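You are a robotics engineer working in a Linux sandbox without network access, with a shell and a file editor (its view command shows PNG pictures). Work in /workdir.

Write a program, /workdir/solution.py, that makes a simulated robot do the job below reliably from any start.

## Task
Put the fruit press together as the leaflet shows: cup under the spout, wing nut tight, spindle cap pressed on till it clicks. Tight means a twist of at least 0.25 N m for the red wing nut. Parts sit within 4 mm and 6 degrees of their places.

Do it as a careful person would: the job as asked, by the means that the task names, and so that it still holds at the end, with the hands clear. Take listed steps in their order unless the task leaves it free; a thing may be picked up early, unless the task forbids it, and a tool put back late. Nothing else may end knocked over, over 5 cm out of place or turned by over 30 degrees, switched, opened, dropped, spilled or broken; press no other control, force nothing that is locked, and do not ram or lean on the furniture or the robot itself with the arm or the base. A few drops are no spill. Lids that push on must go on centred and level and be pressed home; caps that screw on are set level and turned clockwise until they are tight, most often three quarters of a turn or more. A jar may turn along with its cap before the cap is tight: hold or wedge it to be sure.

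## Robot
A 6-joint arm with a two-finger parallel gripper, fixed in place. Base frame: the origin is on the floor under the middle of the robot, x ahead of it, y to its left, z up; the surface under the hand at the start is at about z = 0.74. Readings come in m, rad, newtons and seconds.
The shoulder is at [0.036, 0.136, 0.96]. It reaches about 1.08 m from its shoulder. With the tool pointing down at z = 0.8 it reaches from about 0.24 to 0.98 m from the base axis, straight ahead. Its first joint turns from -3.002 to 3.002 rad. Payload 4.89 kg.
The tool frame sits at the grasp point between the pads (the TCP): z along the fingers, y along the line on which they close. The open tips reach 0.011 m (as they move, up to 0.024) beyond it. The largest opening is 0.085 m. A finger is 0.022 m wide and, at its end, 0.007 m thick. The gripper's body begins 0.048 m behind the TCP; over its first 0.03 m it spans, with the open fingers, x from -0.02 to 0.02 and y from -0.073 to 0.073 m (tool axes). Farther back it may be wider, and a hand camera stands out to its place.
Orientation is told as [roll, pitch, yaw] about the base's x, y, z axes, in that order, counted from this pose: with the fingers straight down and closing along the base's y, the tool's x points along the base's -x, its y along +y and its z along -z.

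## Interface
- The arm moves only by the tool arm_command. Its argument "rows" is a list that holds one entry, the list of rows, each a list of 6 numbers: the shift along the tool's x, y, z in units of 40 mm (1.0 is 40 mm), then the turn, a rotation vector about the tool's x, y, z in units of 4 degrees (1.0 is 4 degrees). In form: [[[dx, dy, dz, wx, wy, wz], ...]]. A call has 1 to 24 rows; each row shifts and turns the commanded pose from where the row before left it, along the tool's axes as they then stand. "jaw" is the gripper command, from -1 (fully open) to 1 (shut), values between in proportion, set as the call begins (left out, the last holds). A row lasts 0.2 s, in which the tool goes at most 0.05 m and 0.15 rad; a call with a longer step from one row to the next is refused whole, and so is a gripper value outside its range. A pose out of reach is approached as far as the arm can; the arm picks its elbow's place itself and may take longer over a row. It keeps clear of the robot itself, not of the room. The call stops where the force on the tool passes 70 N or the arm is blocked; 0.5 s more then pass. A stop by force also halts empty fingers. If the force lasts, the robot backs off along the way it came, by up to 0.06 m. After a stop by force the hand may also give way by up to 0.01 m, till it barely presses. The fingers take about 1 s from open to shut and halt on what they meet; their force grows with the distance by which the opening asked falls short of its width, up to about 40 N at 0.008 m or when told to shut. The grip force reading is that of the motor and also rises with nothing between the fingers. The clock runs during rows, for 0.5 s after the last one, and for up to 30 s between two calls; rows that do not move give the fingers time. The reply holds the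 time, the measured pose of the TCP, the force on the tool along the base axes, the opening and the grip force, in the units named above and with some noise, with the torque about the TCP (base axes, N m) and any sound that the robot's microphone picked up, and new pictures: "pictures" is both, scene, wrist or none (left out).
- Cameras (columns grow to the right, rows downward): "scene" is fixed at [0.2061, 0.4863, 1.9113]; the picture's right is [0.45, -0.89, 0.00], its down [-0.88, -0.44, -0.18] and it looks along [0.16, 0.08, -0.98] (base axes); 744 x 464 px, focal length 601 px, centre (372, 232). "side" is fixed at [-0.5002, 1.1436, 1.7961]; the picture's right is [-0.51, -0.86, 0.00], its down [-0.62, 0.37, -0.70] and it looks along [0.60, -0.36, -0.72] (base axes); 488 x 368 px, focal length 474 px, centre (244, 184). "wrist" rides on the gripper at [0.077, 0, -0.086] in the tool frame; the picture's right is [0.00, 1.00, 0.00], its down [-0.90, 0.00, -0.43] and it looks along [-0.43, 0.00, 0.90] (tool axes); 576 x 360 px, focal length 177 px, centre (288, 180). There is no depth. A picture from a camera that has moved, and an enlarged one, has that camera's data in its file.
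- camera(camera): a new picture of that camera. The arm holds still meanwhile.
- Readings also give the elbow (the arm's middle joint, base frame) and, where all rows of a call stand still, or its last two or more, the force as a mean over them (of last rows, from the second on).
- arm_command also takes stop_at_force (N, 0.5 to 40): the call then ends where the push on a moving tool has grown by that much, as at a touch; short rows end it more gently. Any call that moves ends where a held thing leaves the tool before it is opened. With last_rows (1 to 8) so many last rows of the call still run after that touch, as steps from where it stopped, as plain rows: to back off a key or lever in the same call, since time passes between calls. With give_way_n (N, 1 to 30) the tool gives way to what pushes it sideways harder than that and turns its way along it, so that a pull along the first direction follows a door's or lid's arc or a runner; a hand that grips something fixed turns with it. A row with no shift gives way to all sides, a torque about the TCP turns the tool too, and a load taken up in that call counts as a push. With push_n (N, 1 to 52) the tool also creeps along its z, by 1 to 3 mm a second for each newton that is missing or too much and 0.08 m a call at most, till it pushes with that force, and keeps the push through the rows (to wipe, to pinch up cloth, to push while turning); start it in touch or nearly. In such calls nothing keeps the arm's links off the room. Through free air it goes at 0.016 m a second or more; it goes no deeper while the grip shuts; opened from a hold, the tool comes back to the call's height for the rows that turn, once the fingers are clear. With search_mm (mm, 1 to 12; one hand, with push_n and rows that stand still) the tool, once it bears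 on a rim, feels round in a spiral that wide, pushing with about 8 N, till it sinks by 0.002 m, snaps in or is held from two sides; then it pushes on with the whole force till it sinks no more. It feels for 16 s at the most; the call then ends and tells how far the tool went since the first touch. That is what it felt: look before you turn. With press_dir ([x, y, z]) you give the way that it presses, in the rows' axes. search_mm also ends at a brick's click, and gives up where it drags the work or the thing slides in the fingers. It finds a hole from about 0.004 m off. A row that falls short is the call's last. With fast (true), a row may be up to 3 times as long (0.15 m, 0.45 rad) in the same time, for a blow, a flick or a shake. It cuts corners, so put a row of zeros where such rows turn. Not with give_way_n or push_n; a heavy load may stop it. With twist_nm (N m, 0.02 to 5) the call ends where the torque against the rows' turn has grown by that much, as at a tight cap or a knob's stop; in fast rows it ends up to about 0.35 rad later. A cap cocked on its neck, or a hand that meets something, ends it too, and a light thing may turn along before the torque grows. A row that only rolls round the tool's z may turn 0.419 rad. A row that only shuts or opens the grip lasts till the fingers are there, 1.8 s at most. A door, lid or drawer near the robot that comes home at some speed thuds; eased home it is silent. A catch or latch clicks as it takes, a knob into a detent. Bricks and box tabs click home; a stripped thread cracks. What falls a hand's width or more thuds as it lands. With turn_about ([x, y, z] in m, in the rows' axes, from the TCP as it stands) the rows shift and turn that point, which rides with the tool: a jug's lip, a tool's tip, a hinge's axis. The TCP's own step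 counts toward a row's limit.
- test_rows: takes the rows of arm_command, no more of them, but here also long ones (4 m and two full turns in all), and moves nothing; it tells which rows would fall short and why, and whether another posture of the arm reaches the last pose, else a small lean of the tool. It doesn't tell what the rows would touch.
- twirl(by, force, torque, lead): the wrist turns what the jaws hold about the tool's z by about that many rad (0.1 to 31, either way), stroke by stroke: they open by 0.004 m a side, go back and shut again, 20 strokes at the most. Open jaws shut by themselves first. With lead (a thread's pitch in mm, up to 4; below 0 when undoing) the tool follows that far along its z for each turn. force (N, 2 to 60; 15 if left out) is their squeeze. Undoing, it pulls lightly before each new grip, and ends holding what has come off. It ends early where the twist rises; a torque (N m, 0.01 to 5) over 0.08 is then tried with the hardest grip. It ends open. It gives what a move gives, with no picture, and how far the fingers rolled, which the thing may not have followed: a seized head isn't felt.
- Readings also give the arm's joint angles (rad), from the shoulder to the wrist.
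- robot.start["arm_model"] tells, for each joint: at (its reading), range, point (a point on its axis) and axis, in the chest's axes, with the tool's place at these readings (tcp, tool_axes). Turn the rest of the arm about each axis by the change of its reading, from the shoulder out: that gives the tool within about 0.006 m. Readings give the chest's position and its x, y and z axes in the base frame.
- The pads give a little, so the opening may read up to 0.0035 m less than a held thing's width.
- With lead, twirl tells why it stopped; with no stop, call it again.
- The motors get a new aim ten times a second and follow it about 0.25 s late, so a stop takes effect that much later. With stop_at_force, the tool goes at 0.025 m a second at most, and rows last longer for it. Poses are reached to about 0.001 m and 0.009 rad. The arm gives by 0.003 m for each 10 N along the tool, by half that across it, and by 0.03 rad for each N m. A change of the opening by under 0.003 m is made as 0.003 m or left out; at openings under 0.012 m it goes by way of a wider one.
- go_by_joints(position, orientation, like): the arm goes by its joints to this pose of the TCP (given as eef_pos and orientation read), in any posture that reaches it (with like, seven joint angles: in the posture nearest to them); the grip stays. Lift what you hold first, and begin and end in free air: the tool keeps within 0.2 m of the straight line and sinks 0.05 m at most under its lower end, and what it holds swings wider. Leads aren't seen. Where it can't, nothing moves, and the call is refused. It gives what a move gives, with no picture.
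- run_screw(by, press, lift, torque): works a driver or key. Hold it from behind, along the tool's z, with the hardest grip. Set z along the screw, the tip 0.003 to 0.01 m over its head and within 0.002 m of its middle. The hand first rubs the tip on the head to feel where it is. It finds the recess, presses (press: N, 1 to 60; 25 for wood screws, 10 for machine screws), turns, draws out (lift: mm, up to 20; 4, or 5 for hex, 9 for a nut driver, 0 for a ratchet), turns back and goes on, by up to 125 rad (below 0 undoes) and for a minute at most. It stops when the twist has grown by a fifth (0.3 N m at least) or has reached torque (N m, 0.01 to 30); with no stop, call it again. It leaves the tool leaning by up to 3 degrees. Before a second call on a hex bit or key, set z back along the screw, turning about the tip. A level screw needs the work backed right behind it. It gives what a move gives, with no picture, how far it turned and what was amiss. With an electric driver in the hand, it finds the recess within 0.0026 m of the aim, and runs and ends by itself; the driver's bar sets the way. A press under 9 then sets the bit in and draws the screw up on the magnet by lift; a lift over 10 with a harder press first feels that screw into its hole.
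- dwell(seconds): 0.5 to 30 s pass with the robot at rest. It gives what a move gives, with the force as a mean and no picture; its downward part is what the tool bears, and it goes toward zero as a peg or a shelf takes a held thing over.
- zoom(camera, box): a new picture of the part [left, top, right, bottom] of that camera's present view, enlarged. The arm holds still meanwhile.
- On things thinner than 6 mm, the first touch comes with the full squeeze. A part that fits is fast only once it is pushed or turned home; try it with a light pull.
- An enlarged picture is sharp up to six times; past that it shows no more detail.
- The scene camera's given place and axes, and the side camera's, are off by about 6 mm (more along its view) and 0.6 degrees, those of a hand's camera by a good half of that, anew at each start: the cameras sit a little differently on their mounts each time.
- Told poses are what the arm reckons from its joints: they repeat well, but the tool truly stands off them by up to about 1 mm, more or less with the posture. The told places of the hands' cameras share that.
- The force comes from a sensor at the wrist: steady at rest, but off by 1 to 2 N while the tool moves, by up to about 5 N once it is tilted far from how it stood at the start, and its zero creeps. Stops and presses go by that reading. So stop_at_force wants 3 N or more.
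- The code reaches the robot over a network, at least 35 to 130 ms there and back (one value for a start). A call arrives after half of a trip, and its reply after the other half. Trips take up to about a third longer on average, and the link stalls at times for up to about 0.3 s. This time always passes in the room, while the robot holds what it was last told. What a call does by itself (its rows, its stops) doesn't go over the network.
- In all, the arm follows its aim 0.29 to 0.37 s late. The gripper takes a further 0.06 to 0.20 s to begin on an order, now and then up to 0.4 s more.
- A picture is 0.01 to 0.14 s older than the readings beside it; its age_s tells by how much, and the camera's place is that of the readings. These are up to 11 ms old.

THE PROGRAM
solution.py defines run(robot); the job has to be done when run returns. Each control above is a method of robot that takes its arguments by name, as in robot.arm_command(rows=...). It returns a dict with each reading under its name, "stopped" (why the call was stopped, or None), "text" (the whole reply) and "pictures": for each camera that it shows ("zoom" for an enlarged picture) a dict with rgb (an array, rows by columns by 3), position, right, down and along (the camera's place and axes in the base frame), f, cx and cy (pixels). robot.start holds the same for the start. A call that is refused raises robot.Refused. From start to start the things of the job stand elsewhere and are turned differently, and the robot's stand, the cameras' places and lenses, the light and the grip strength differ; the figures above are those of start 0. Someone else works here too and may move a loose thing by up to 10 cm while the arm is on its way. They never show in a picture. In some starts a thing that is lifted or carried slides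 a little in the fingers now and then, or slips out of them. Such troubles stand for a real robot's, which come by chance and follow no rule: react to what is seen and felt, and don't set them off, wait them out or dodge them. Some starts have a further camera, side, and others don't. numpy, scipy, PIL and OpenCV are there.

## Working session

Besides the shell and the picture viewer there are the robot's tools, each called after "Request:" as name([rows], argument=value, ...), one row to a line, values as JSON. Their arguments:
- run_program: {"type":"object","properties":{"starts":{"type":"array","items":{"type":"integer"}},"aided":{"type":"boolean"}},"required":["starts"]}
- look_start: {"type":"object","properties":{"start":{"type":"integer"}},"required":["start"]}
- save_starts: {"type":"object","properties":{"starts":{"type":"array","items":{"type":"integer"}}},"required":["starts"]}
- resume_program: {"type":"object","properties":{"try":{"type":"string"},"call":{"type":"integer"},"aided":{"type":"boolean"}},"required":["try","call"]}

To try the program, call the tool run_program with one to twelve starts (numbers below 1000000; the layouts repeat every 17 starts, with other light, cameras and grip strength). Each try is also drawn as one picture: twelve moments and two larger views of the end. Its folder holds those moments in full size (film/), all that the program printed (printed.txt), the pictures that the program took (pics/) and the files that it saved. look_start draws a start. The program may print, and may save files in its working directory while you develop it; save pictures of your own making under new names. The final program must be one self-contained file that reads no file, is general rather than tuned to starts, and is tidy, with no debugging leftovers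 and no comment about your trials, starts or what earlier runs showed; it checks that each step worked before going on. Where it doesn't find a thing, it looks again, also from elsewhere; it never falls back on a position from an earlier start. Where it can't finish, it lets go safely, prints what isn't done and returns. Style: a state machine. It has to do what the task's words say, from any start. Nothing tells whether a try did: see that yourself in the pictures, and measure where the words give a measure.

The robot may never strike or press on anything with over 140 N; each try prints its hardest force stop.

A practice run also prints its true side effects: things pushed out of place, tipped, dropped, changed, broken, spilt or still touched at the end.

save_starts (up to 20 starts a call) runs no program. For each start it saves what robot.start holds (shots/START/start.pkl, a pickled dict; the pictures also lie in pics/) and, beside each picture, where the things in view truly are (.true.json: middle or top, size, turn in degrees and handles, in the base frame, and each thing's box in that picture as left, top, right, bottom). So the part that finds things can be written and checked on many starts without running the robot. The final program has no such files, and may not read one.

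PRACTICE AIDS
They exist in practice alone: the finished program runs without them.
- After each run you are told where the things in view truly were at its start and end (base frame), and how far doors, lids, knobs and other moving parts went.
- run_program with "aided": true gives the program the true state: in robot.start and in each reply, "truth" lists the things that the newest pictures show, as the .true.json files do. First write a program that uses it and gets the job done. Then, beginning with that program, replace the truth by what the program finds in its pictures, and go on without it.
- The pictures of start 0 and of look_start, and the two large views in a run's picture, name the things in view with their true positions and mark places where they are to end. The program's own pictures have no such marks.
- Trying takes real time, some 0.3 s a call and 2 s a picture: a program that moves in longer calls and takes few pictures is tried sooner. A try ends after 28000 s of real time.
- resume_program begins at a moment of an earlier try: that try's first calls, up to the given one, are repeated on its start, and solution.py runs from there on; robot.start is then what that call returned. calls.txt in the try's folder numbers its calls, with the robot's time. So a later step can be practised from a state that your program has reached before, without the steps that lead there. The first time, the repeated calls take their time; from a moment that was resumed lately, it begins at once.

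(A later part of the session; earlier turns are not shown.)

```bash
cd /workdir && wc -l src/*.py && cat src/00_head.py src/10_geometry.py src/20_models.py
```

```text
   11 src/00_head.py
  208 src/10_geometry.py
  115 src/20_models.py
   64 src/30_robot_model.py
  354 src/40_vision.py
   91 src/50_planning.py
  131 src/60_arm.py
   85 src/65_world.py
  441 src/70_job.py
 1500 total
"""Assembles the fruit press as its leaflet shows. Lengths are in mm, angles in rad, poses are 4x4 matrices."""
import copy
import functools
import itertools
from collections import Counter, namedtuple

import cv2
import numpy as np
from scipy.spatial import ConvexHull
from scipy.spatial.distance import cdist
from scipy.spatial.transform import Rotation
# ---------------------------------------------------------------- geometry

X, Y, Z = np.eye(3)


def unit(v):
    return np.asarray(v, float) / np.linalg.norm(v)


def wrap(angle, period=2 * np.pi):
    return (angle + period / 2) % period - period / 2


def heading(angle):
    return np.array([np.cos(angle), np.sin(angle), 0.0])


def pose(shift=(0, 0, 0), turn=(0, 0, 0)):
    """A 4x4 pose from a shift and a rotation vector."""
    T = np.eye(4)
    T[:3, :3] = cv2.Rodrigues(np.asarray(turn, float))[0]
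    T[:3, 3] = shift
    return T


def flat(x, y, z, yaw=0.0):
    return pose((x, y, z), (0, 0, yaw))


def frame(origin, y_axis, z_axis):
    T = np.eye(4)
    T[:3, :3] = np.c_[np.cross(y_axis, z_axis), y_axis, z_axis]
    T[:3, 3] = origin
    return T


inverse = np.linalg.inv


def carry(T, points):
    return np.asarray(points, float) @ T[:3, :3].T + T[:3, 3]


def shifted(T, by):
    return pose(by) @ T


def turned(T, turn, about):
    """T turned by a rotation vector of the outer frame about a point of that frame."""
    return pose(about, turn) @ pose(-np.asarray(about, float)) @ T


def turn_of(T):
    return Rotation.from_matrix(T[:3, :3]).as_rotvec()


def yaw_of(T):
    return np.arctan2(T[1, 0] - T[0, 1], T[0, 0] + T[1, 1])


def tilt_of(T):
    return np.arccos(np.clip(T[2, 2], -1, 1))


def gap(A, B):
    """Distance and angle between two poses."""
    return np.linalg.norm(A[:3, 3] - B[:3, 3]), np.linalg.norm(turn_of(inverse(A) @ B))


def between(A, B, share):
    T = A @ pose(turn=share * turn_of(inverse(A) @ B))
    T[:3, 3] = A[:3, 3] + share * (B[:3, 3] - A[:3, 3])
    return T


def box(xs, ys, zs):
    return np.array(list(itertools.product(xs, ys, zs)), float)


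def prism(outline, zs):
    return np.array([(x, y, z) for x, y in outline for z in zs], float)


def lathe(profile, sides=24, angles=None):
    """Corners of a convex solid of revolution, from (radius, height) pairs."""
    angles = np.arange(sides) * 2 * np.pi / sides if angles is None else angles
    widen = 1 + (angles[1] - angles[0]) ** 2 / 12
    return np.array([(r * widen * np.cos(a), r * widen * np.sin(a), z) for r, z in profile for a in angles])


def tube(profile, sides=16, skip=0.0):
    """A hollow solid of revolution as convex wedges, open over +-skip about its x axis."""
    cuts = np.linspace(skip, 2 * np.pi - skip, sides + 1)
    return [lathe(profile, angles=cuts[i:i + 2]) for i in range(sides)]


def around(solids, count):
    return [carry(flat(0, 0, 0, 2 * np.pi * i / count), s) for i in range(count) for s in solids]


class Shape:
    """A rigid thing as a union of convex solids, each with the name of its colour. A `screen` has no edges."""

    def __init__(self, **solids):
        self.solids = [np.asarray(s, float) for group in solids.values() for s in group]
        self.colours = np.array([name for name, group in solids.items() for _ in group])
        self.planes, ends, normals, first = [], [], [], 0
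        for corners, colour in zip(self.solids, self.colours):
            hull = ConvexHull(corners)
            _, unique = np.unique(np.round(hull.equations, 4), axis=0, return_index=True)
            self.planes.append(hull.equations[unique])
            face = hull.equations[:, :3]
            for i, neighbours in enumerate(hull.neighbors if colour != 'screen' else ()):
                for k, j in enumerate(neighbours):
                    if j > i and face[i] @ face[j] < 0.9999:
                        ends.append(first + np.delete(hull.simplices[i], k))
                        normals.append((face[i], face[j]))
            first += len(corners)
        self.corners = np.vstack(self.solids)
        self.edge_ends, self.edge_normals = np.array(ends), np.array(normals)
        self.centres = np.array([(s.min(0) + s.max(0)) / 2 for s in self.solids])
        self.radii = np.array([np.linalg.norm(s - c, axis=1).max() for s, c in zip(self.solids, self.centres)])
        self.middle = (self.corners.min(0) + self.corners.max(0)) / 2
        self.radius = np.linalg.norm(self.corners - self.middle, axis=1).max()

    def skeleton(self):
        """Points along the edges, a few mm apart."""
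        points = np.vstack([np.linspace(a, b, int(np.linalg.norm(b - a) / 5) + 2) for a, b in self.corners[self.edge_ends]])
        return points[np.unique(np.round(points / 2.5), axis=0, return_index=True)[1]]

    def with_edges_along(self, line):
        """The shape with only those of its edges that run more or less along a line."""
        spans = np.diff(self.corners[self.edge_ends], axis=1)[:, 0]
        shape, along = copy.copy(self), abs(spans @ line) > 0.3 * np.linalg.norm(spans, axis=1)
        shape.edge_ends, shape.edge_normals = self.edge_ends[along], self.edge_normals[along]
        return shape

    def cast(self, eye, rays):
        """Distance to the first hit of each unit ray, the normal there and the solid hit (-1: none)."""
        depth, normal, solid = np.full(len(rays), np.inf), np.zeros((len(rays), 3)), np.full(len(rays), -1)
        to = self.centres - eye
        near = (to @ rays.T) ** 2 > ((to ** 2).sum(1) - self.radii ** 2)[:, None]
        for i in np.flatnonzero(near.any(1)):
            k, planes = np.flatnonzero(near[i]), self.planes[i]
            slope = rays[k] @ planes[:, :3].T + 1e-12
            t = -(planes[:, :3] @ eye + planes[:, 3]) / slope
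            enters = np.where(slope < 0, t, -np.inf)
            face, t_in = enters.argmax(1), enters.max(1)
            hit = (t_in < np.where(slope > 0, t, np.inf).min(1)) & (t_in > 0) & (t_in < depth[k])
            depth[k[hit]], normal[k[hit]], solid[k[hit]] = t_in[hit], planes[face[hit], :3], i
        return depth, normal, solid

    def distance(self, points, within):
        """A lower bound of each point's distance from the shape, up to `within`; below 0 inside."""
        least = np.full(len(points), float(within))
        near = cdist(self.centres, points) < self.radii[:, None] + within
        for i in np.flatnonzero(near.any(1)):
            planes = self.planes[i]
            least[near[i]] = np.minimum(least[near[i]], (points[near[i]] @ planes[:, :3].T + planes[:, 3]).max(1))
        return least


class Thing:
    """A shape at a place. It may ride on another thing, and it is fitted to pictures about its pivot."""

    def __init__(self, shape, place, kind=None, carrier=None):
        self.shape, self.place, self.kind, self.carrier = shape, place, kind, carrier
        self.pivot = inverse(place) @ pose(self.middle)

    @property
    def middle(self):
        return carry(self.place, self.shape.middle)

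    @property
    def corners(self):
        return carry(self.place, self.shape.corners)

    @property
    def bottom(self):
        """The thing itself, or the one on the table that bears it."""
        return self.carrier.bottom if self.carrier else self

    def at(self, place):
        return Thing(self.shape, place, self.kind)

    def cast(self, eye, rays):
        return self.shape.cast(carry(inverse(self.place), eye), rays @ self.place[:3, :3])

    def distance(self, points, within):
        points = points[np.linalg.norm(points - self.middle, axis=1) < self.shape.radius + within]
        return self.shape.distance(carry(inverse(self.place), points), within).min(initial=within)

    def apart(self, other, within):
        """The room between two things, up to `within`."""
        if np.linalg.norm(self.middle - other.middle) > self.shape.radius + other.shape.radius + within:
            return within
        return min(a.distance(carry(b.place, b.shape.skeleton), within) for a, b in ((self, other), (other, self)))


def joined(base, riders, screens=()):
    """A thing and those that ride on it, as one. Those among the screens only hide what lies behind them."""
    solids = {}
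    for thing in [base] + list(riders):
        for colour, solid in zip(thing.shape.colours, thing.shape.solids):
            name = 'screen' if thing in screens else str(colour)
            solids.setdefault(name, []).append(carry(inverse(base.place) @ thing.place, solid))
    return Thing(Shape(**solids), base.place, base.kind)
# ---------------------------------------------------------------- the parts
# Each part is drawn standing on z = 0. The stand's origin lies under the spindle and its x axis points at the cup.

TABLE = 740.0
PAN_FLOOR, THREAD_TOP, SPINDLE_TOP = 84.0, 198.0, 211.0
STAVE_CIRCLE = 62.0

# A way to take a part: where the pads' lowest point lies, the line on which they close, the way the
# fingers point, the part's width there and the opening with which the hand comes.
Pinch = namedtuple('Pinch', 'tip across down width opening')


class Kind:
    """A sort of part: its shape, in how many turns about z it looks the same (0: in all), its pinches, and by
    how much the fingers are asked to shut on it."""

    def __init__(self, name, shape, turns, pinches=(), squeeze=8):
        self.name, self.shape, self.turns, self.pinches, self.squeeze = name, shape, turns, list(pinches), squeeze


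def all_round(pinch, count):
    turns = [flat(0, 0, 0, 2 * np.pi * i / count) for i in range(count)]
    return [Pinch(*(carry(T, v) for v in pinch[:3]), *pinch[3:]) for T in turns]


def stand_shape():
    ring = tube([(27.5, 14), (30.5, 14), (32.2, 19), (29.2, 19)], 24)
    posts = [box((84, 95), (15.1 * s, 20 * s), (80, 97)) for s in (-1, 1)]
    return Shape(oak=[box((-76, 160), (-72, 72), (0, 14))] + [s + 124 * X for s in ring],
                 red=[lathe([(56, 74), (56, 80)], 40), lathe([(46, 14), (46, 19), (42, 22)], 32),
                      lathe([(20, 22), (20, 74)]), box((40, 95), (-20, 20), (74, 80))] + posts,
                 steel=[lathe([(7.2, 80), (7.2, THREAD_TOP)]),
                        lathe([(6, THREAD_TOP), (6, SPINDLE_TOP - 1.5), (4.5, SPINDLE_TOP)])])


def pan_shape():
    wall = tube([(73.1, 0), (75.6, 0), (81.3, 22), (78.3, 22)], 30, skip=0.165)
    floor = tube([(8.5, 0), (73, 0), (73, 4), (8.5, 4)], 10)
    boss = tube([(8.5, 4), (12, 4), (12, 16), (8.5, 16)], 16)
    ribs = around([box((-2, 2), (10, 48), (4, 10))], 2)
    spout = [box((74, 118), (11 * s, 14 * s), (0, 20)) for s in (-1, 1)] + [box((68, 118), (-11, 11), (0, 4))]
    return Shape(white=wall + floor + boss + ribs + spout)


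def cage_shape():
    def band(profile):
        return [(r, side * r * np.tan(np.pi / 10), z) for r, z in profile for side in (-1, 1)]

    def hoop(low, top):
        side = np.array([(57, 14.75, low), (67, 14.75, low), (57, 14.75, top - 5), (67, 14.75, top - 5),
                         (55.8, 15.95, top), (68.2, 15.95, top)])
        return [band([(55, low), (57, low), (57, top - 5), (55.8, top), (55, top)]),
                band([(69, low), (67, low), (67, top - 5), (68.2, top), (69, top)]),
                np.vstack([side, carry(flat(0, 0, 0, np.pi / 5), side * (1, -1, 1))])]

    rod = lathe([(1.8, 14), (1.8, 54)], 8) + 65.7 * heading(np.pi / 10)
    return Shape(iron=around(hoop(0, 14) + hoop(54, 66) + [rod], 10))


def board_shape():
    def arc(first, last, count):
        return [53.3 * heading(a)[:2] for a in np.linspace(first, last, count)]

    notch, end = np.arcsin(13 / 53.3), np.arccos(2.5 / 53.3)
    wing = prism([(2.5, 13)] + arc(notch, end, 9), (0, 14))
    middle = prism([(13, 13), (13, -13)] + arc(-notch, notch, 4), (0, 14))
    ridges = [np.vstack([box((18, 38), foot, (36, 39)), box((18, 38), top, (42,))])
              for foot, top in (((-35, -30.5), (-35, -32)), ((-9.5, 9.5), (-8, 8)), ((30.5, 35), (32, 35)))]
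    return Shape(oak=[wing, wing * (1, -1, 1), middle, box((18, 38), (-35, 35), (14, 36))] + ridges)


def nut_shape():
    wing = [(x, side * (7 - (x - 14) * 0.07), z) for side in (-1, 1)
            for x, z in ((14, 2.5), (46, 10), (46, 24), (40, 26), (14, 19))]
    return Shape(red=tube([(8, 0), (16, 0), (16, 20), (8, 20)], 24) + around([wing], 2))


def leaflet_shape():
    """The sheet leans back along +x. Low ridges stand for the lines between its panels, patches for the drawings."""
    lines = [prism([(0, y - 1), (-0.4, y), (0, y + 1)], (6, 265)) for y in (-102.5, 0, 102.5)]
    lines += [prism([(0, z - 1), (-0.4, z), (0, z + 1)], (-205, 205))[:, (0, 2, 1)] for z in (92, 178, 265)]
    patch = np.vstack([box((0,), (-28, 28), (-20, 20)), -0.5 * X])
    drawings = [patch + (0, y, z) for y in (-154, -51, 51, 154) for z in (33, 120, 206)]
    lean = pose((0, 0, 5), (0, np.pi / 6, 0))
    return Shape(white=[carry(lean, solid) for solid in [box((0, 0.5), (-210, 210), (0, 297))] + lines],
                 ink=[carry(lean, solid) for solid in drawings])


def rim_pinches():
    lean = np.radians(14.3)
    rim = Pinch(np.array([75.9, 0, 6.5]), heading(0) * np.cos(lean) - Z * np.sin(lean),
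                -heading(0) * np.sin(lean) - Z * np.cos(lean), 2.7, 22)
    return all_round(rim, 24)[2:-1]


STAND = Kind('stand', stand_shape(), 1, [Pinch(140 * Z, heading(a), -Z, 14, 40) for a in (-0.4, 0, 0.4)])
LEAFLET = Kind('leaflet', leaflet_shape(), 1)
RACK = Kind('rack', Shape(walnut=[box((-117, 117), (-41.5, 41.5), (0, 28))]), 2)
RACK_SLOTS = [flat(45 * i, 24 * j, 8) for j in (-1, 1) for i in range(-2, 3)]
CUP = Kind('cup', Shape(blue=tube([(22.5, 0), (25, 0), (28, 52), (25.5, 52)], 24) + [lathe([(24, 0), (24, 3)])]), 0,
           all_round(Pinch(30 * Z, Y, -Z, 55, 76), 12)[:6], squeeze=4)
PAN = Kind('pan', pan_shape(), 1, rim_pinches())
CAGE = Kind('cage', cage_shape(), 10, all_round(Pinch(np.array([62, 0, 54.5]), X, -Z, 14, 32), 10))
STAVE = Kind('stave', Shape(pine=[np.vstack([box((-14, 14), (-4.5, 4.5), (4, 88)), box((-12, 12), (-2.5, 2.5), (0,))])]), 2,
             [Pinch(70 * Z, Y, -Z, 9, 24), Pinch(72 * Z, X, -Z, 28, 31.5)])
BOARD = Kind('board', board_shape(), 1, [Pinch(np.array([25.5, 0, 34.3]), Y, unit((-0.04, 0, -1)), 19, 31),
                                         Pinch(np.array([28, 0, 22]), X, -Z, 20, 42)])
BLOCK = Kind('block', Shape(walnut=[box((-38, 38), (-10, 10), (0, 38))]), 2,
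             [Pinch(np.array([x, 0, 25]), Y, -Z, 20, 38) for x in (-23, 0, 23)] + [Pinch(15 * Z, X, -Z, 76, 85)])
PLATE = Kind('plate', Shape(black=tube([(8.7, 0), (38, 0), (38, 6), (8.7, 6)], 24)
                            + tube([(8.7, 6), (15, 6), (15, 22), (8.7, 22)], 24)), 0,
             all_round(Pinch(8.5 * Z, Y, -Z, 30, 50), 12)[:6])
NUT = Kind('wing nut', nut_shape(), 2, [Pinch(4 * Z, Y, -Z, 32, 52)])
CAP = Kind('cap', Shape(black=[lathe([(11, 0), (11, 12), (8, 15)])]), 0,
           all_round(Pinch(3 * Z, Y, -Z, 22, 42), 12)[:6])
```

```bash
cd /workdir && cat src/40_vision.py
```

```text
# ---------------------------------------------------------------- seeing

# Bounds on log(red / green), log(blue / green) and log(brightness), each counted from the room's grey.
COLOURS = {
    'red': ((0.6, -0.5, -2.5), (2.5, 0.25, 1)),
    'blue': ((-2, 0.15, -3.5), (-0.1, 2, 1)),
    'oak': ((0.17, -0.6, -1.8), (0.42, -0.26, 0.3)),
    'walnut': ((0.18, -0.33, -1.8), (0.55, -0.09, 0.1)),
    'pine': ((0.05, -0.4, -1), (0.21, -0.15, 0.7)),
    'white': ((-0.08, -0.16, 0.05), (0.1, 0.05, 2)),
    'ink': ((0.02, -0.6, -2), (2.5, -0.07, 0.15)),
    'iron': ((-0.12, -0.1, -1.6), (0.1, 0.14, -0.27)),
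    'black': ((-0.25, -0.3, -9), (0.25, 0.3, -1.1)),
}

# How far a thing may stand from where it is thought to be, along and about its pivot's axes, which three of
# these six ways are searched, and the offsets from which the search sets out.
Play = namedtuple('Play', 'spread ways starts', defaults=[[np.eye(4)]])
ON_TABLE = Play(np.array([15, 15, 0.01, 1e-4, 1e-4, 0.2]), [0, 1, 5])
SEATED = Play(np.array([1.5, 1.5, 0.01, 0.01, 0.01, 0.05]), [0, 1, 5])
THREADED = Play(np.array([0.5, 0.5, 5, 0.01, 0.01, 0.2]), [0, 2, 5],
                [flat(0, 0, up, i * np.pi / 16) for up in (-4, 0, 4) for i in range(-8, 8)])
ANY_WAY = Play(np.array([6, 6, 6, 0.08, 0.08, 0.15]), [0, 1, 2])
CAMERA_PLAY = np.array([4, 4, 4, 0.007, 0.007, 0.007])

Sighting = namedtuple('Sighting', 'mark thing')
LIKELY = 0.3


def grey_of(picture):
    return np.median(np.log(picture['rgb'].reshape(-1, 3) + 6.0), axis=0)


def camera_pose(picture):
    axes = Rotation.from_matrix(np.c_[picture['right'], picture['down'], picture['along']])
    return pose(1000 * np.asarray(picture['position']), axes.as_rotvec())


def sample(image, pixels):
    """The image's values at sub-pixel places of any array shape; 0 outside it."""
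    rows = pixels.reshape(len(pixels), -1, 2).astype(np.float32)
    return cv2.remap(image, rows, None, cv2.INTER_LINEAR).reshape(pixels.shape[:-1] + image.shape[2:])


class View:
    """A picture, its camera, and the things such as the hand that stand in its way."""

    def __init__(self, picture, correction, grey, screens=()):
        self.place = camera_pose(picture) @ correction
        self.focal, self.centre = picture['f'], np.array([picture['cx'], picture['cy']]) - 0.5
        self.rgb, self.grey, self.screens = picture['rgb'].astype(np.float32), grey, list(screens)
        self.size = np.array(self.rgb.shape[1::-1])
        self.edges, self.colour = map(functools.lru_cache(maxsize=None), (self.edges, self.colour))
        logs = cv2.GaussianBlur(np.log(self.rgb + 20), (0, 0), 0.9)
        self.slopes = cv2.Sobel(logs, -1, 1, 0, scale=0.1125), cv2.Sobel(logs, -1, 0, 1, scale=0.1125)

    @property
    def eye(self):
        return self.place[:3, 3]

    def project(self, points):
        local = carry(inverse(self.place), points)
        return local[..., :2] / np.maximum(local[..., 2:], 1.0) * self.focal + self.centre

    def rays(self, pixels):
        rays = np.c_[(pixels - self.centre) / self.focal, np.ones(len(pixels))] @ self.place[:3, :3].T
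        return rays / np.linalg.norm(rays, axis=1)[:, None]

    def shows(self, pixels):
        return ((pixels > 3) & (pixels < self.size - 4)).all(-1)

    def scale(self, thing):
        """Pixels to the mm at a thing."""
        return self.focal / np.linalg.norm(thing.middle - self.eye)

    def edges(self, blur):
        """Per pixel, the edges' direction there as cosine and sine of the doubled angle, times their clearness."""
        along_x, along_y = self.slopes
        doubled = np.dstack([(along_y ** 2 - along_x ** 2).sum(2), -2 * (along_x * along_y).sum(2)])
        return cv2.GaussianBlur(doubled / (np.linalg.norm(doubled, axis=2, keepdims=True) + 0.05 ** 2), (0, 0), blur)

    def colour(self, name, shade=0.0):
        """A mask of the pixels that have that colour, allowing for so much of shade or shine."""
        low, high = np.array(COLOURS[name]) + [(0, 0, -shade), (0, 0, shade / 2)]
        logs = np.log(cv2.GaussianBlur(self.rgb, (0, 0), 1) + 6) - self.grey
        tones = logs @ np.array([[1, -1, 0], [0, -1, 1], [1 / 3, 1 / 3, 1 / 3]]).T
        return cv2.inRange(tones, low, high).astype(np.float32) / 255

    def cover(self, things):
        """A mask of the pixels that these things and the screens fill."""
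        mask = np.zeros(self.rgb.shape[:2], np.uint8)
        for thing in list(things) + self.screens:
            for corners in (carry(thing.place, solid) for solid in thing.shape.solids):
                if ((corners - self.eye) @ self.place[:3, 2]).min() > 10:
                    cv2.fillConvexPoly(mask, cv2.convexHull(np.round(self.project(corners)).astype(np.int32)), 1)
        return mask

    def unhidden(self, points, others):
        """Which of the points lie in the picture with nothing in front of them."""
        free = self.shows(self.project(points))
        away = np.linalg.norm(points - self.eye, axis=1)
        rays = (points - self.eye) / away[:, None]
        for other in self.screens + list(others):
            to = other.middle - self.eye
            near = free & ((rays @ to) ** 2 > to @ to - other.shape.radius ** 2)
            if near.any():
                free[near] = other.cast(self.eye, rays[near])[0] > away[near] - 1.5
        return free


class Outline:
    """Points on those edges of a thing that a view shows, in the thing's own frame."""

    def __init__(self, view, thing, others=(), most=500, spacing=3):
        self.view, self.thing = view, thing
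        shape, eye = thing.shape, carry(inverse(thing.place), view.eye)
        first, last = shape.corners[shape.edge_ends.T]
        facing = np.einsum('ekc,ec->ek', shape.edge_normals, eye - first) > 0
        sharp = shape.edge_normals.prod(1).sum(1) < 0.93
        edges = np.flatnonzero((facing[:, 0] != facing[:, 1]) | (sharp & facing.any(1)))
        first, span = first[edges], (last - first)[edges]
        lengths = np.linalg.norm(np.cross(span, first - eye), axis=1) / ((first - eye) ** 2).sum(1) * view.focal
        ends = np.cumsum(lengths)
        marks = np.arange(1, ends[-1], max(spacing, ends[-1] / most / 4))
        k = np.searchsorted(ends, marks)
        points, span = first[k] + span[k] * (1 - (ends[k] - marks) / lengths[k])[:, None], span[k]

        # An edge is real, and not a seam between two solids, where depth or slope differs on its two sides.
        side = np.cross(points - eye, span)
        side *= 0.04 / np.linalg.norm(side, axis=1)[:, None]
        rays = np.vstack([points + side, points - side]) - eye
        away = np.linalg.norm(rays, axis=1)
        depth, normal, _ = shape.cast(eye, rays / away[:, None])
        behind, normal = (depth - away).reshape(2, -1), normal.reshape(2, -1, 3)
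        real = (abs(behind.min(0)) < 0.6) & ((behind.max(0) > 2) | (normal.prod(0).sum(1) < 0.87))
        points, span = points[real], span[real]
        seen = view.unhidden(carry(thing.place, points), [other for other in others if other is not thing])
        self.points, self.tangents = points[seen], span[seen] / np.linalg.norm(span[seen], axis=1)[:, None]
        self.seen = seen.sum() / max(len(seen), 1)

    def pixels(self):
        """Where the points lie in the picture, and the edges' normals there."""
        pixels = self.view.project(carry(self.thing.place, self.points))
        along = self.view.project(carry(self.thing.place, self.points + 0.01 * self.tangents)) - pixels
        return pixels, along[:, ::-1] * (-1, 1) / (np.linalg.norm(along, axis=1)[:, None] + 1e-12)

    def match(self, reach):
        """For each point: the picture's normal, how many pixels along it the real edge lies, and its weight."""
        pixels, normals = self.pixels()
        steps = np.arange(-2 * reach, 2 * reach + 0.1, 0.5)
        line = pixels[:, None] + steps[:, None] * normals[:, None]
        beside = 1.5 * normals[:, None, ::-1] * (-1, 1)
        slopes = [sum(sample(slope, line + k * beside) for k in (-1, 0, 1)) / 3 for slope in self.view.slopes]
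        profile = np.linalg.norm(slopes[0] * normals[:, :1, None] + slopes[1] * normals[:, 1:, None], axis=-1)
        aligned = (profile ** 2 / (np.square(slopes).sum((0, 3)) + 1e-9))[:, 1:-1] ** 4
        left, here, right = profile[:, :-2], profile[:, 1:-1], profile[:, 2:]
        peak = (here >= left) * (here > right) * aligned
        merit = peak * here / (here + 0.08) * np.exp(-0.5 * (steps[1:-1] / reach) ** 2)
        best = np.arange(len(merit)), merit.argmax(1)
        left, here, right = left[best], here[best], right[best]
        offsets = steps[1:-1][best[1]] + 0.25 * ((left - right) / np.minimum(left - 2 * here + right, -1e-9)).clip(-1, 1)
        return normals, offsets, peak[best] * here ** 2 / (here ** 2 + 0.03 ** 2)

    def support(self):
        """The share of the outline under which the picture has an edge."""
        if len(self.points) < 8:
            return 0.0
        leeway = max(1.0, 0.5 * self.view.scale(self.thing))
        _, offsets, weights = self.match(leeway)
        return np.mean(np.exp(-(offsets / leeway) ** 4) * np.sqrt(weights))


def fit(things, views, others, play, reaches=(1.5, 1, 0.7, 0.5), camera_play=None):
    """Moves the things till their outlines lie on the views' edges, which are sought within each reach in turn.

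    With camera_play the views' common camera moves too, and its move is returned."""
    def states():
        return [thing.place @ thing.pivot for thing in things] + [camera]

    camera = np.eye(4)
    priors = states()
    spreads = np.concatenate([play.spread] * len(things) + [np.full(6, 1e-9) if camera_play is None else camera_play])
    for turn, reach in enumerate(reaches):
        if turn % 3 == 0:
            outlines = [(i, Outline(view, thing, others)) for i, thing in enumerate(things) for view in views]
        moved = [inverse(prior) @ now for prior, now in zip(priors, states())]
        normal = np.diag(spreads ** -2.0)
        pull = -np.concatenate([np.r_[T[:3, 3], turn_of(T)] for T in moved]) / spreads ** 2
        for i, outline in outlines:
            if len(outline.points) < 8:
                continue
            view, thing = outline.view, outline.thing
            pixels = np.clip(reach * view.scale(thing), 1.2, 30)
            across, offsets, weights = outline.match(pixels)
            weights *= (1 + (offsets / (0.7 * pixels)) ** 2) ** -2 / pixels ** 2
            relative = inverse(view.place) @ thing.place
            local = carry(relative, outline.points)
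            rate = np.c_[across, -(across * local[:, :2]).sum(1) / local[:, 2]] * view.focal / local[:, 2:]
            own = rate @ (relative @ thing.pivot)[:3, :3]
            levers = carry(inverse(thing.pivot), outline.points)
            slope = np.c_[own, np.cross(levers, own), -rate, -np.cross(local, rate)]
            index = np.r_[6 * i:6 * i + 6, -6:0]
            normal[np.ix_(index, index)] += slope.T @ (slope * weights[:, None])
            pull[index] += slope.T @ (weights * offsets)
        *steps, camera_step = [pose(s[:3], s[3:]) for s in np.linalg.solve(normal, pull).reshape(-1, 6)]
        for thing, step in zip(things, steps):
            thing.place = thing.place @ thing.pivot @ step @ inverse(thing.pivot)
        camera = camera @ camera_step
        for view in views:
            view.place = view.place @ camera_step
    return camera


def settle(thing, view, others, play, span):
    """Searches within a span, from coarse to fine, for the place at which the outline meets the most edges."""
    outline, spacing, scale = Outline(view, thing, others, most=200), span / 3, view.scale(thing)
    points = carry(inverse(thing.pivot), outline.points)
    grid = np.zeros((343, 6))
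    grid[:, play.ways] = list(itertools.product(range(-3, 4), repeat=3))
    grid[:, 3:] /= max(40, np.linalg.norm(points, axis=1).max(initial=0))
    while len(points) >= 8 and spacing > max(0.4, 0.4 / scale):
        steps = spacing * grid
        moved = points @ Rotation.from_rotvec(-steps[:, 3:]).as_matrix() + steps[:, None, :3]
        edges = sample(view.edges(np.ceil(spacing * scale) / 2), view.project(carry(thing.place @ thing.pivot, moved)))
        merit = -((edges @ (1, -1j)) * (outline.pixels()[1] @ (1, 1j)) ** 2).real.mean(1)
        best = steps[np.argmax(merit - 1e-4 * np.linalg.norm(grid, axis=1))]
        thing.place = thing.place @ thing.pivot @ pose(best[:3], best[3:]) @ inverse(thing.pivot)
        spacing /= 3


def surface(view, thing, others=(), most=60):
    """Points on the thing's visible surface, and the names of their colours."""
    corners = view.project(thing.corners).clip(0, view.size)
    pixels = np.stack(np.meshgrid(*np.linspace(corners.min(0), corners.max(0), most).T), -1).reshape(-1, 2)
    rays = view.rays(pixels)
    depth, _, solid = thing.cast(view.eye, rays)
    hit = (solid >= 0) & np.isin(thing.shape.colours[solid], list(COLOURS))
    points, names = view.eye + rays[hit] * depth[hit, None], thing.shape.colours[solid[hit]]
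    seen = view.unhidden(points, [other for other in others if other is not thing])
    return points[seen], names[seen]


def colour_share(view, thing, others=()):
    """The share of the thing's visible surface that has the right colour."""
    points, names = surface(view, thing, others, 30)
    right = [sample(view.colour(name, 0.5), view.project(points[names == name])).sum() for name in set(names)]
    return sum(right) / max(len(points), 1)


def marks_from_above(thing, step):
    """What the thing shows from straight above: per channel, points about its middle and their values."""
    size = int(2 * thing.shape.radius / step) + 4
    above = dict(position=(thing.middle + 1e4 * Z) / 1000, right=X, down=-Y, along=-Z, f=1e4 / step,
                 cx=size / 2 + 4, cy=size / 2 + 4, rgb=np.zeros((size + 8, size + 8, 3)))
    view = View(above, np.eye(4), 0)
    points, names = surface(view, thing)
    marks = {name: (points[names == name], np.ones((names == name).sum()) / (names == name).sum() / len(set(names))) for name in set(names)}
    outline = Outline(view, thing, spacing=0.7)
    along = outline.tangents @ thing.place[:3, :3].T @ (1, 1j, 0)
    marks['edge'] = carry(thing.place, outline.points), along ** 2 / len(along)
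    return {name: (points - thing.middle * (1, 1, 0), values) for name, (points, values) in marks.items()}


def guesses(view, thing, known, area, step, count):
    """The places in an area (centre, radius) where the view's colours and edges best resemble the thing's."""
    half = int(thing.shape.radius / step) + 2
    cells = int(area[1] / step) + half
    offsets = np.arange(-cells, cells + 1) * step
    ground = np.stack(np.meshgrid(area[0][0] + offsets, area[0][1] + offsets, [0]), -1)[:, :, 0]
    unexplained = 1 - view.cover(known)
    blur = step * view.focal / np.linalg.norm(view.eye - (*area[0][:2], TABLE)) / 2

    def plan(name, height):
        pixels = view.project(ground + height * Z)
        if name != 'edge':
            image = sample(view.colour(name) * unexplained, pixels)
            return image - 0.8 * cv2.GaussianBlur(image, (0, 0), half / 3)
        edges = sample(view.edges(blur) * unexplained[..., None], pixels) @ (1, 1j)
        x_axis = np.gradient(pixels, axis=1) @ (1, 1j)
        return max(1, blur) * edges * np.exp(-2j * np.angle(x_axis))

    turns = thing.kind.turns if tilt_of(thing.place) < 0.3 else 1
    yaws = wrap(np.arange(0, 40, turns or 40) * np.pi / 20) / (turns or 1)
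    if thing.kind is LEAFLET:
        yaws = np.arctan2(area[0][1], area[0][0]) + np.linspace(-0.9, 0.9, 29)
    merit = np.zeros((len(yaws),) + ground.shape[:2], np.float32)
    for name, (points, values) in marks_from_above(thing, step).items():
        levels = np.round(points[:, 2] / (4 * step))
        for level in set(levels):
            image, layer = plan(name, points[levels == level, 2].mean()), levels == level
            for i, yaw in enumerate(yaws):
                column, row, _ = np.round(carry(flat(0, 0, 0, yaw), points[layer]) / step + half).astype(int).T
                kernel = np.zeros((2 * half + 1,) * 2, complex)
                np.add.at(kernel, (row, column), values[layer] * np.exp(2j * yaw * (name == 'edge')))
                merit[i] += cv2.filter2D(np.float32(image.real), -1, kernel.real)
                if name == 'edge':
                    merit[i] -= cv2.filter2D(np.float32(image.imag), -1, kernel.imag)

    merit *= np.hypot(*np.meshgrid(offsets, offsets)) < area[1]
    found = []
    while len(found) < count and merit.max() > 0.15:
        i, row, column = np.unravel_index(merit.argmax(), merit.shape)
        found.append(flat(*ground[row, column, :2], 0, yaws[i]) @ shifted(thing.place, -thing.middle * (1, 1, 0)))
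        apart = abs(np.arange(len(yaws)) - i)
        merit[np.ix_(np.minimum(apart, len(yaws) - apart) <= len(yaws) // 8,
                     abs(offsets - offsets[row]) < half * step / 2, abs(offsets - offsets[column]) < half * step / 2)] = 0
    return found


def likeness(view, thing, others):
    """From 0 to 1, how well the view bears out that the thing is at its place."""
    outline = Outline(view, thing, others)
    return outline.support() * np.sqrt(colour_share(view, thing, others)) * min(1, 2 * outline.seen)


def refined(view, thing, others, play, span):
    """A copy of the thing, fitted to the view within a span of its place, with its likeness."""
    trial = copy.copy(thing)
    settle(trial, view, others, play, span)
    fit([trial], [view], others, play)
    if not thing.kind.turns:
        trial.place = trial.place @ flat(0, 0, 0, -yaw_of(inverse(thing.place) @ trial.place))
    return Sighting(likeness(view, trial, others), trial)


def in_hand(view, part, tool, opening):
    """The likeliest sighting of a held part, which may have slid along the pads or turned on them."""
    def sighting(slide, spread, span):
        held = Thing(shape, pads @ slide @ inverse(pads) @ part.place, part.kind)
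        held.pivot = inverse(part.place) @ pads
        play = Play(np.array([spread, 0.2, spread, sway, spread / 50, sway]), [0, 2, 4])
        mark, seen = refined(view, held, (), play, span)
        distance, angle = gap(pads, seen.place @ held.pivot)
        return Sighting(mark - 0.005 * distance - 0.3 * angle, part.at(seen.place))

    pads, across = tool @ pose((fingertip(opening) - 8) * Z), part.place[:3, :3].T @ tool[:3, 1]
    shape, sway = part.shape.with_edges_along(across), np.ptp(part.shape.corners @ across) / 4000
    firm = sighting(np.eye(4), 0.7, 0)
    if firm.mark > 0.65:
        return firm
    slides = [pose((x, 0, z), turn * Y) for x in (-4, 0, 4) for z in (-3, 3, 9) for turn in (-0.12, -0.04, 0.04, 0.12)]
    slid = likeliest([sighting(slide, 3, 3.5) for slide in slides] + [sighting(np.eye(4), 3, span) for span in (4, 18)])
    return slid if slid.mark > firm.mark + 0.05 else firm


def detect(view, thing, known, area, count=5):
    """Sightings of a resting thing wherever in the area the view may show it."""
    step = max(2.0, thing.shape.radius / 25)
    return [refined(view, thing.at(place), known, ON_TABLE, max(1.5 * step, 0.08 * thing.shape.radius))
            for place in guesses(view, thing, known, area, step, count)]


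def likeliest(sightings):
    return max(sightings, key=lambda sighting: sighting.mark)
```

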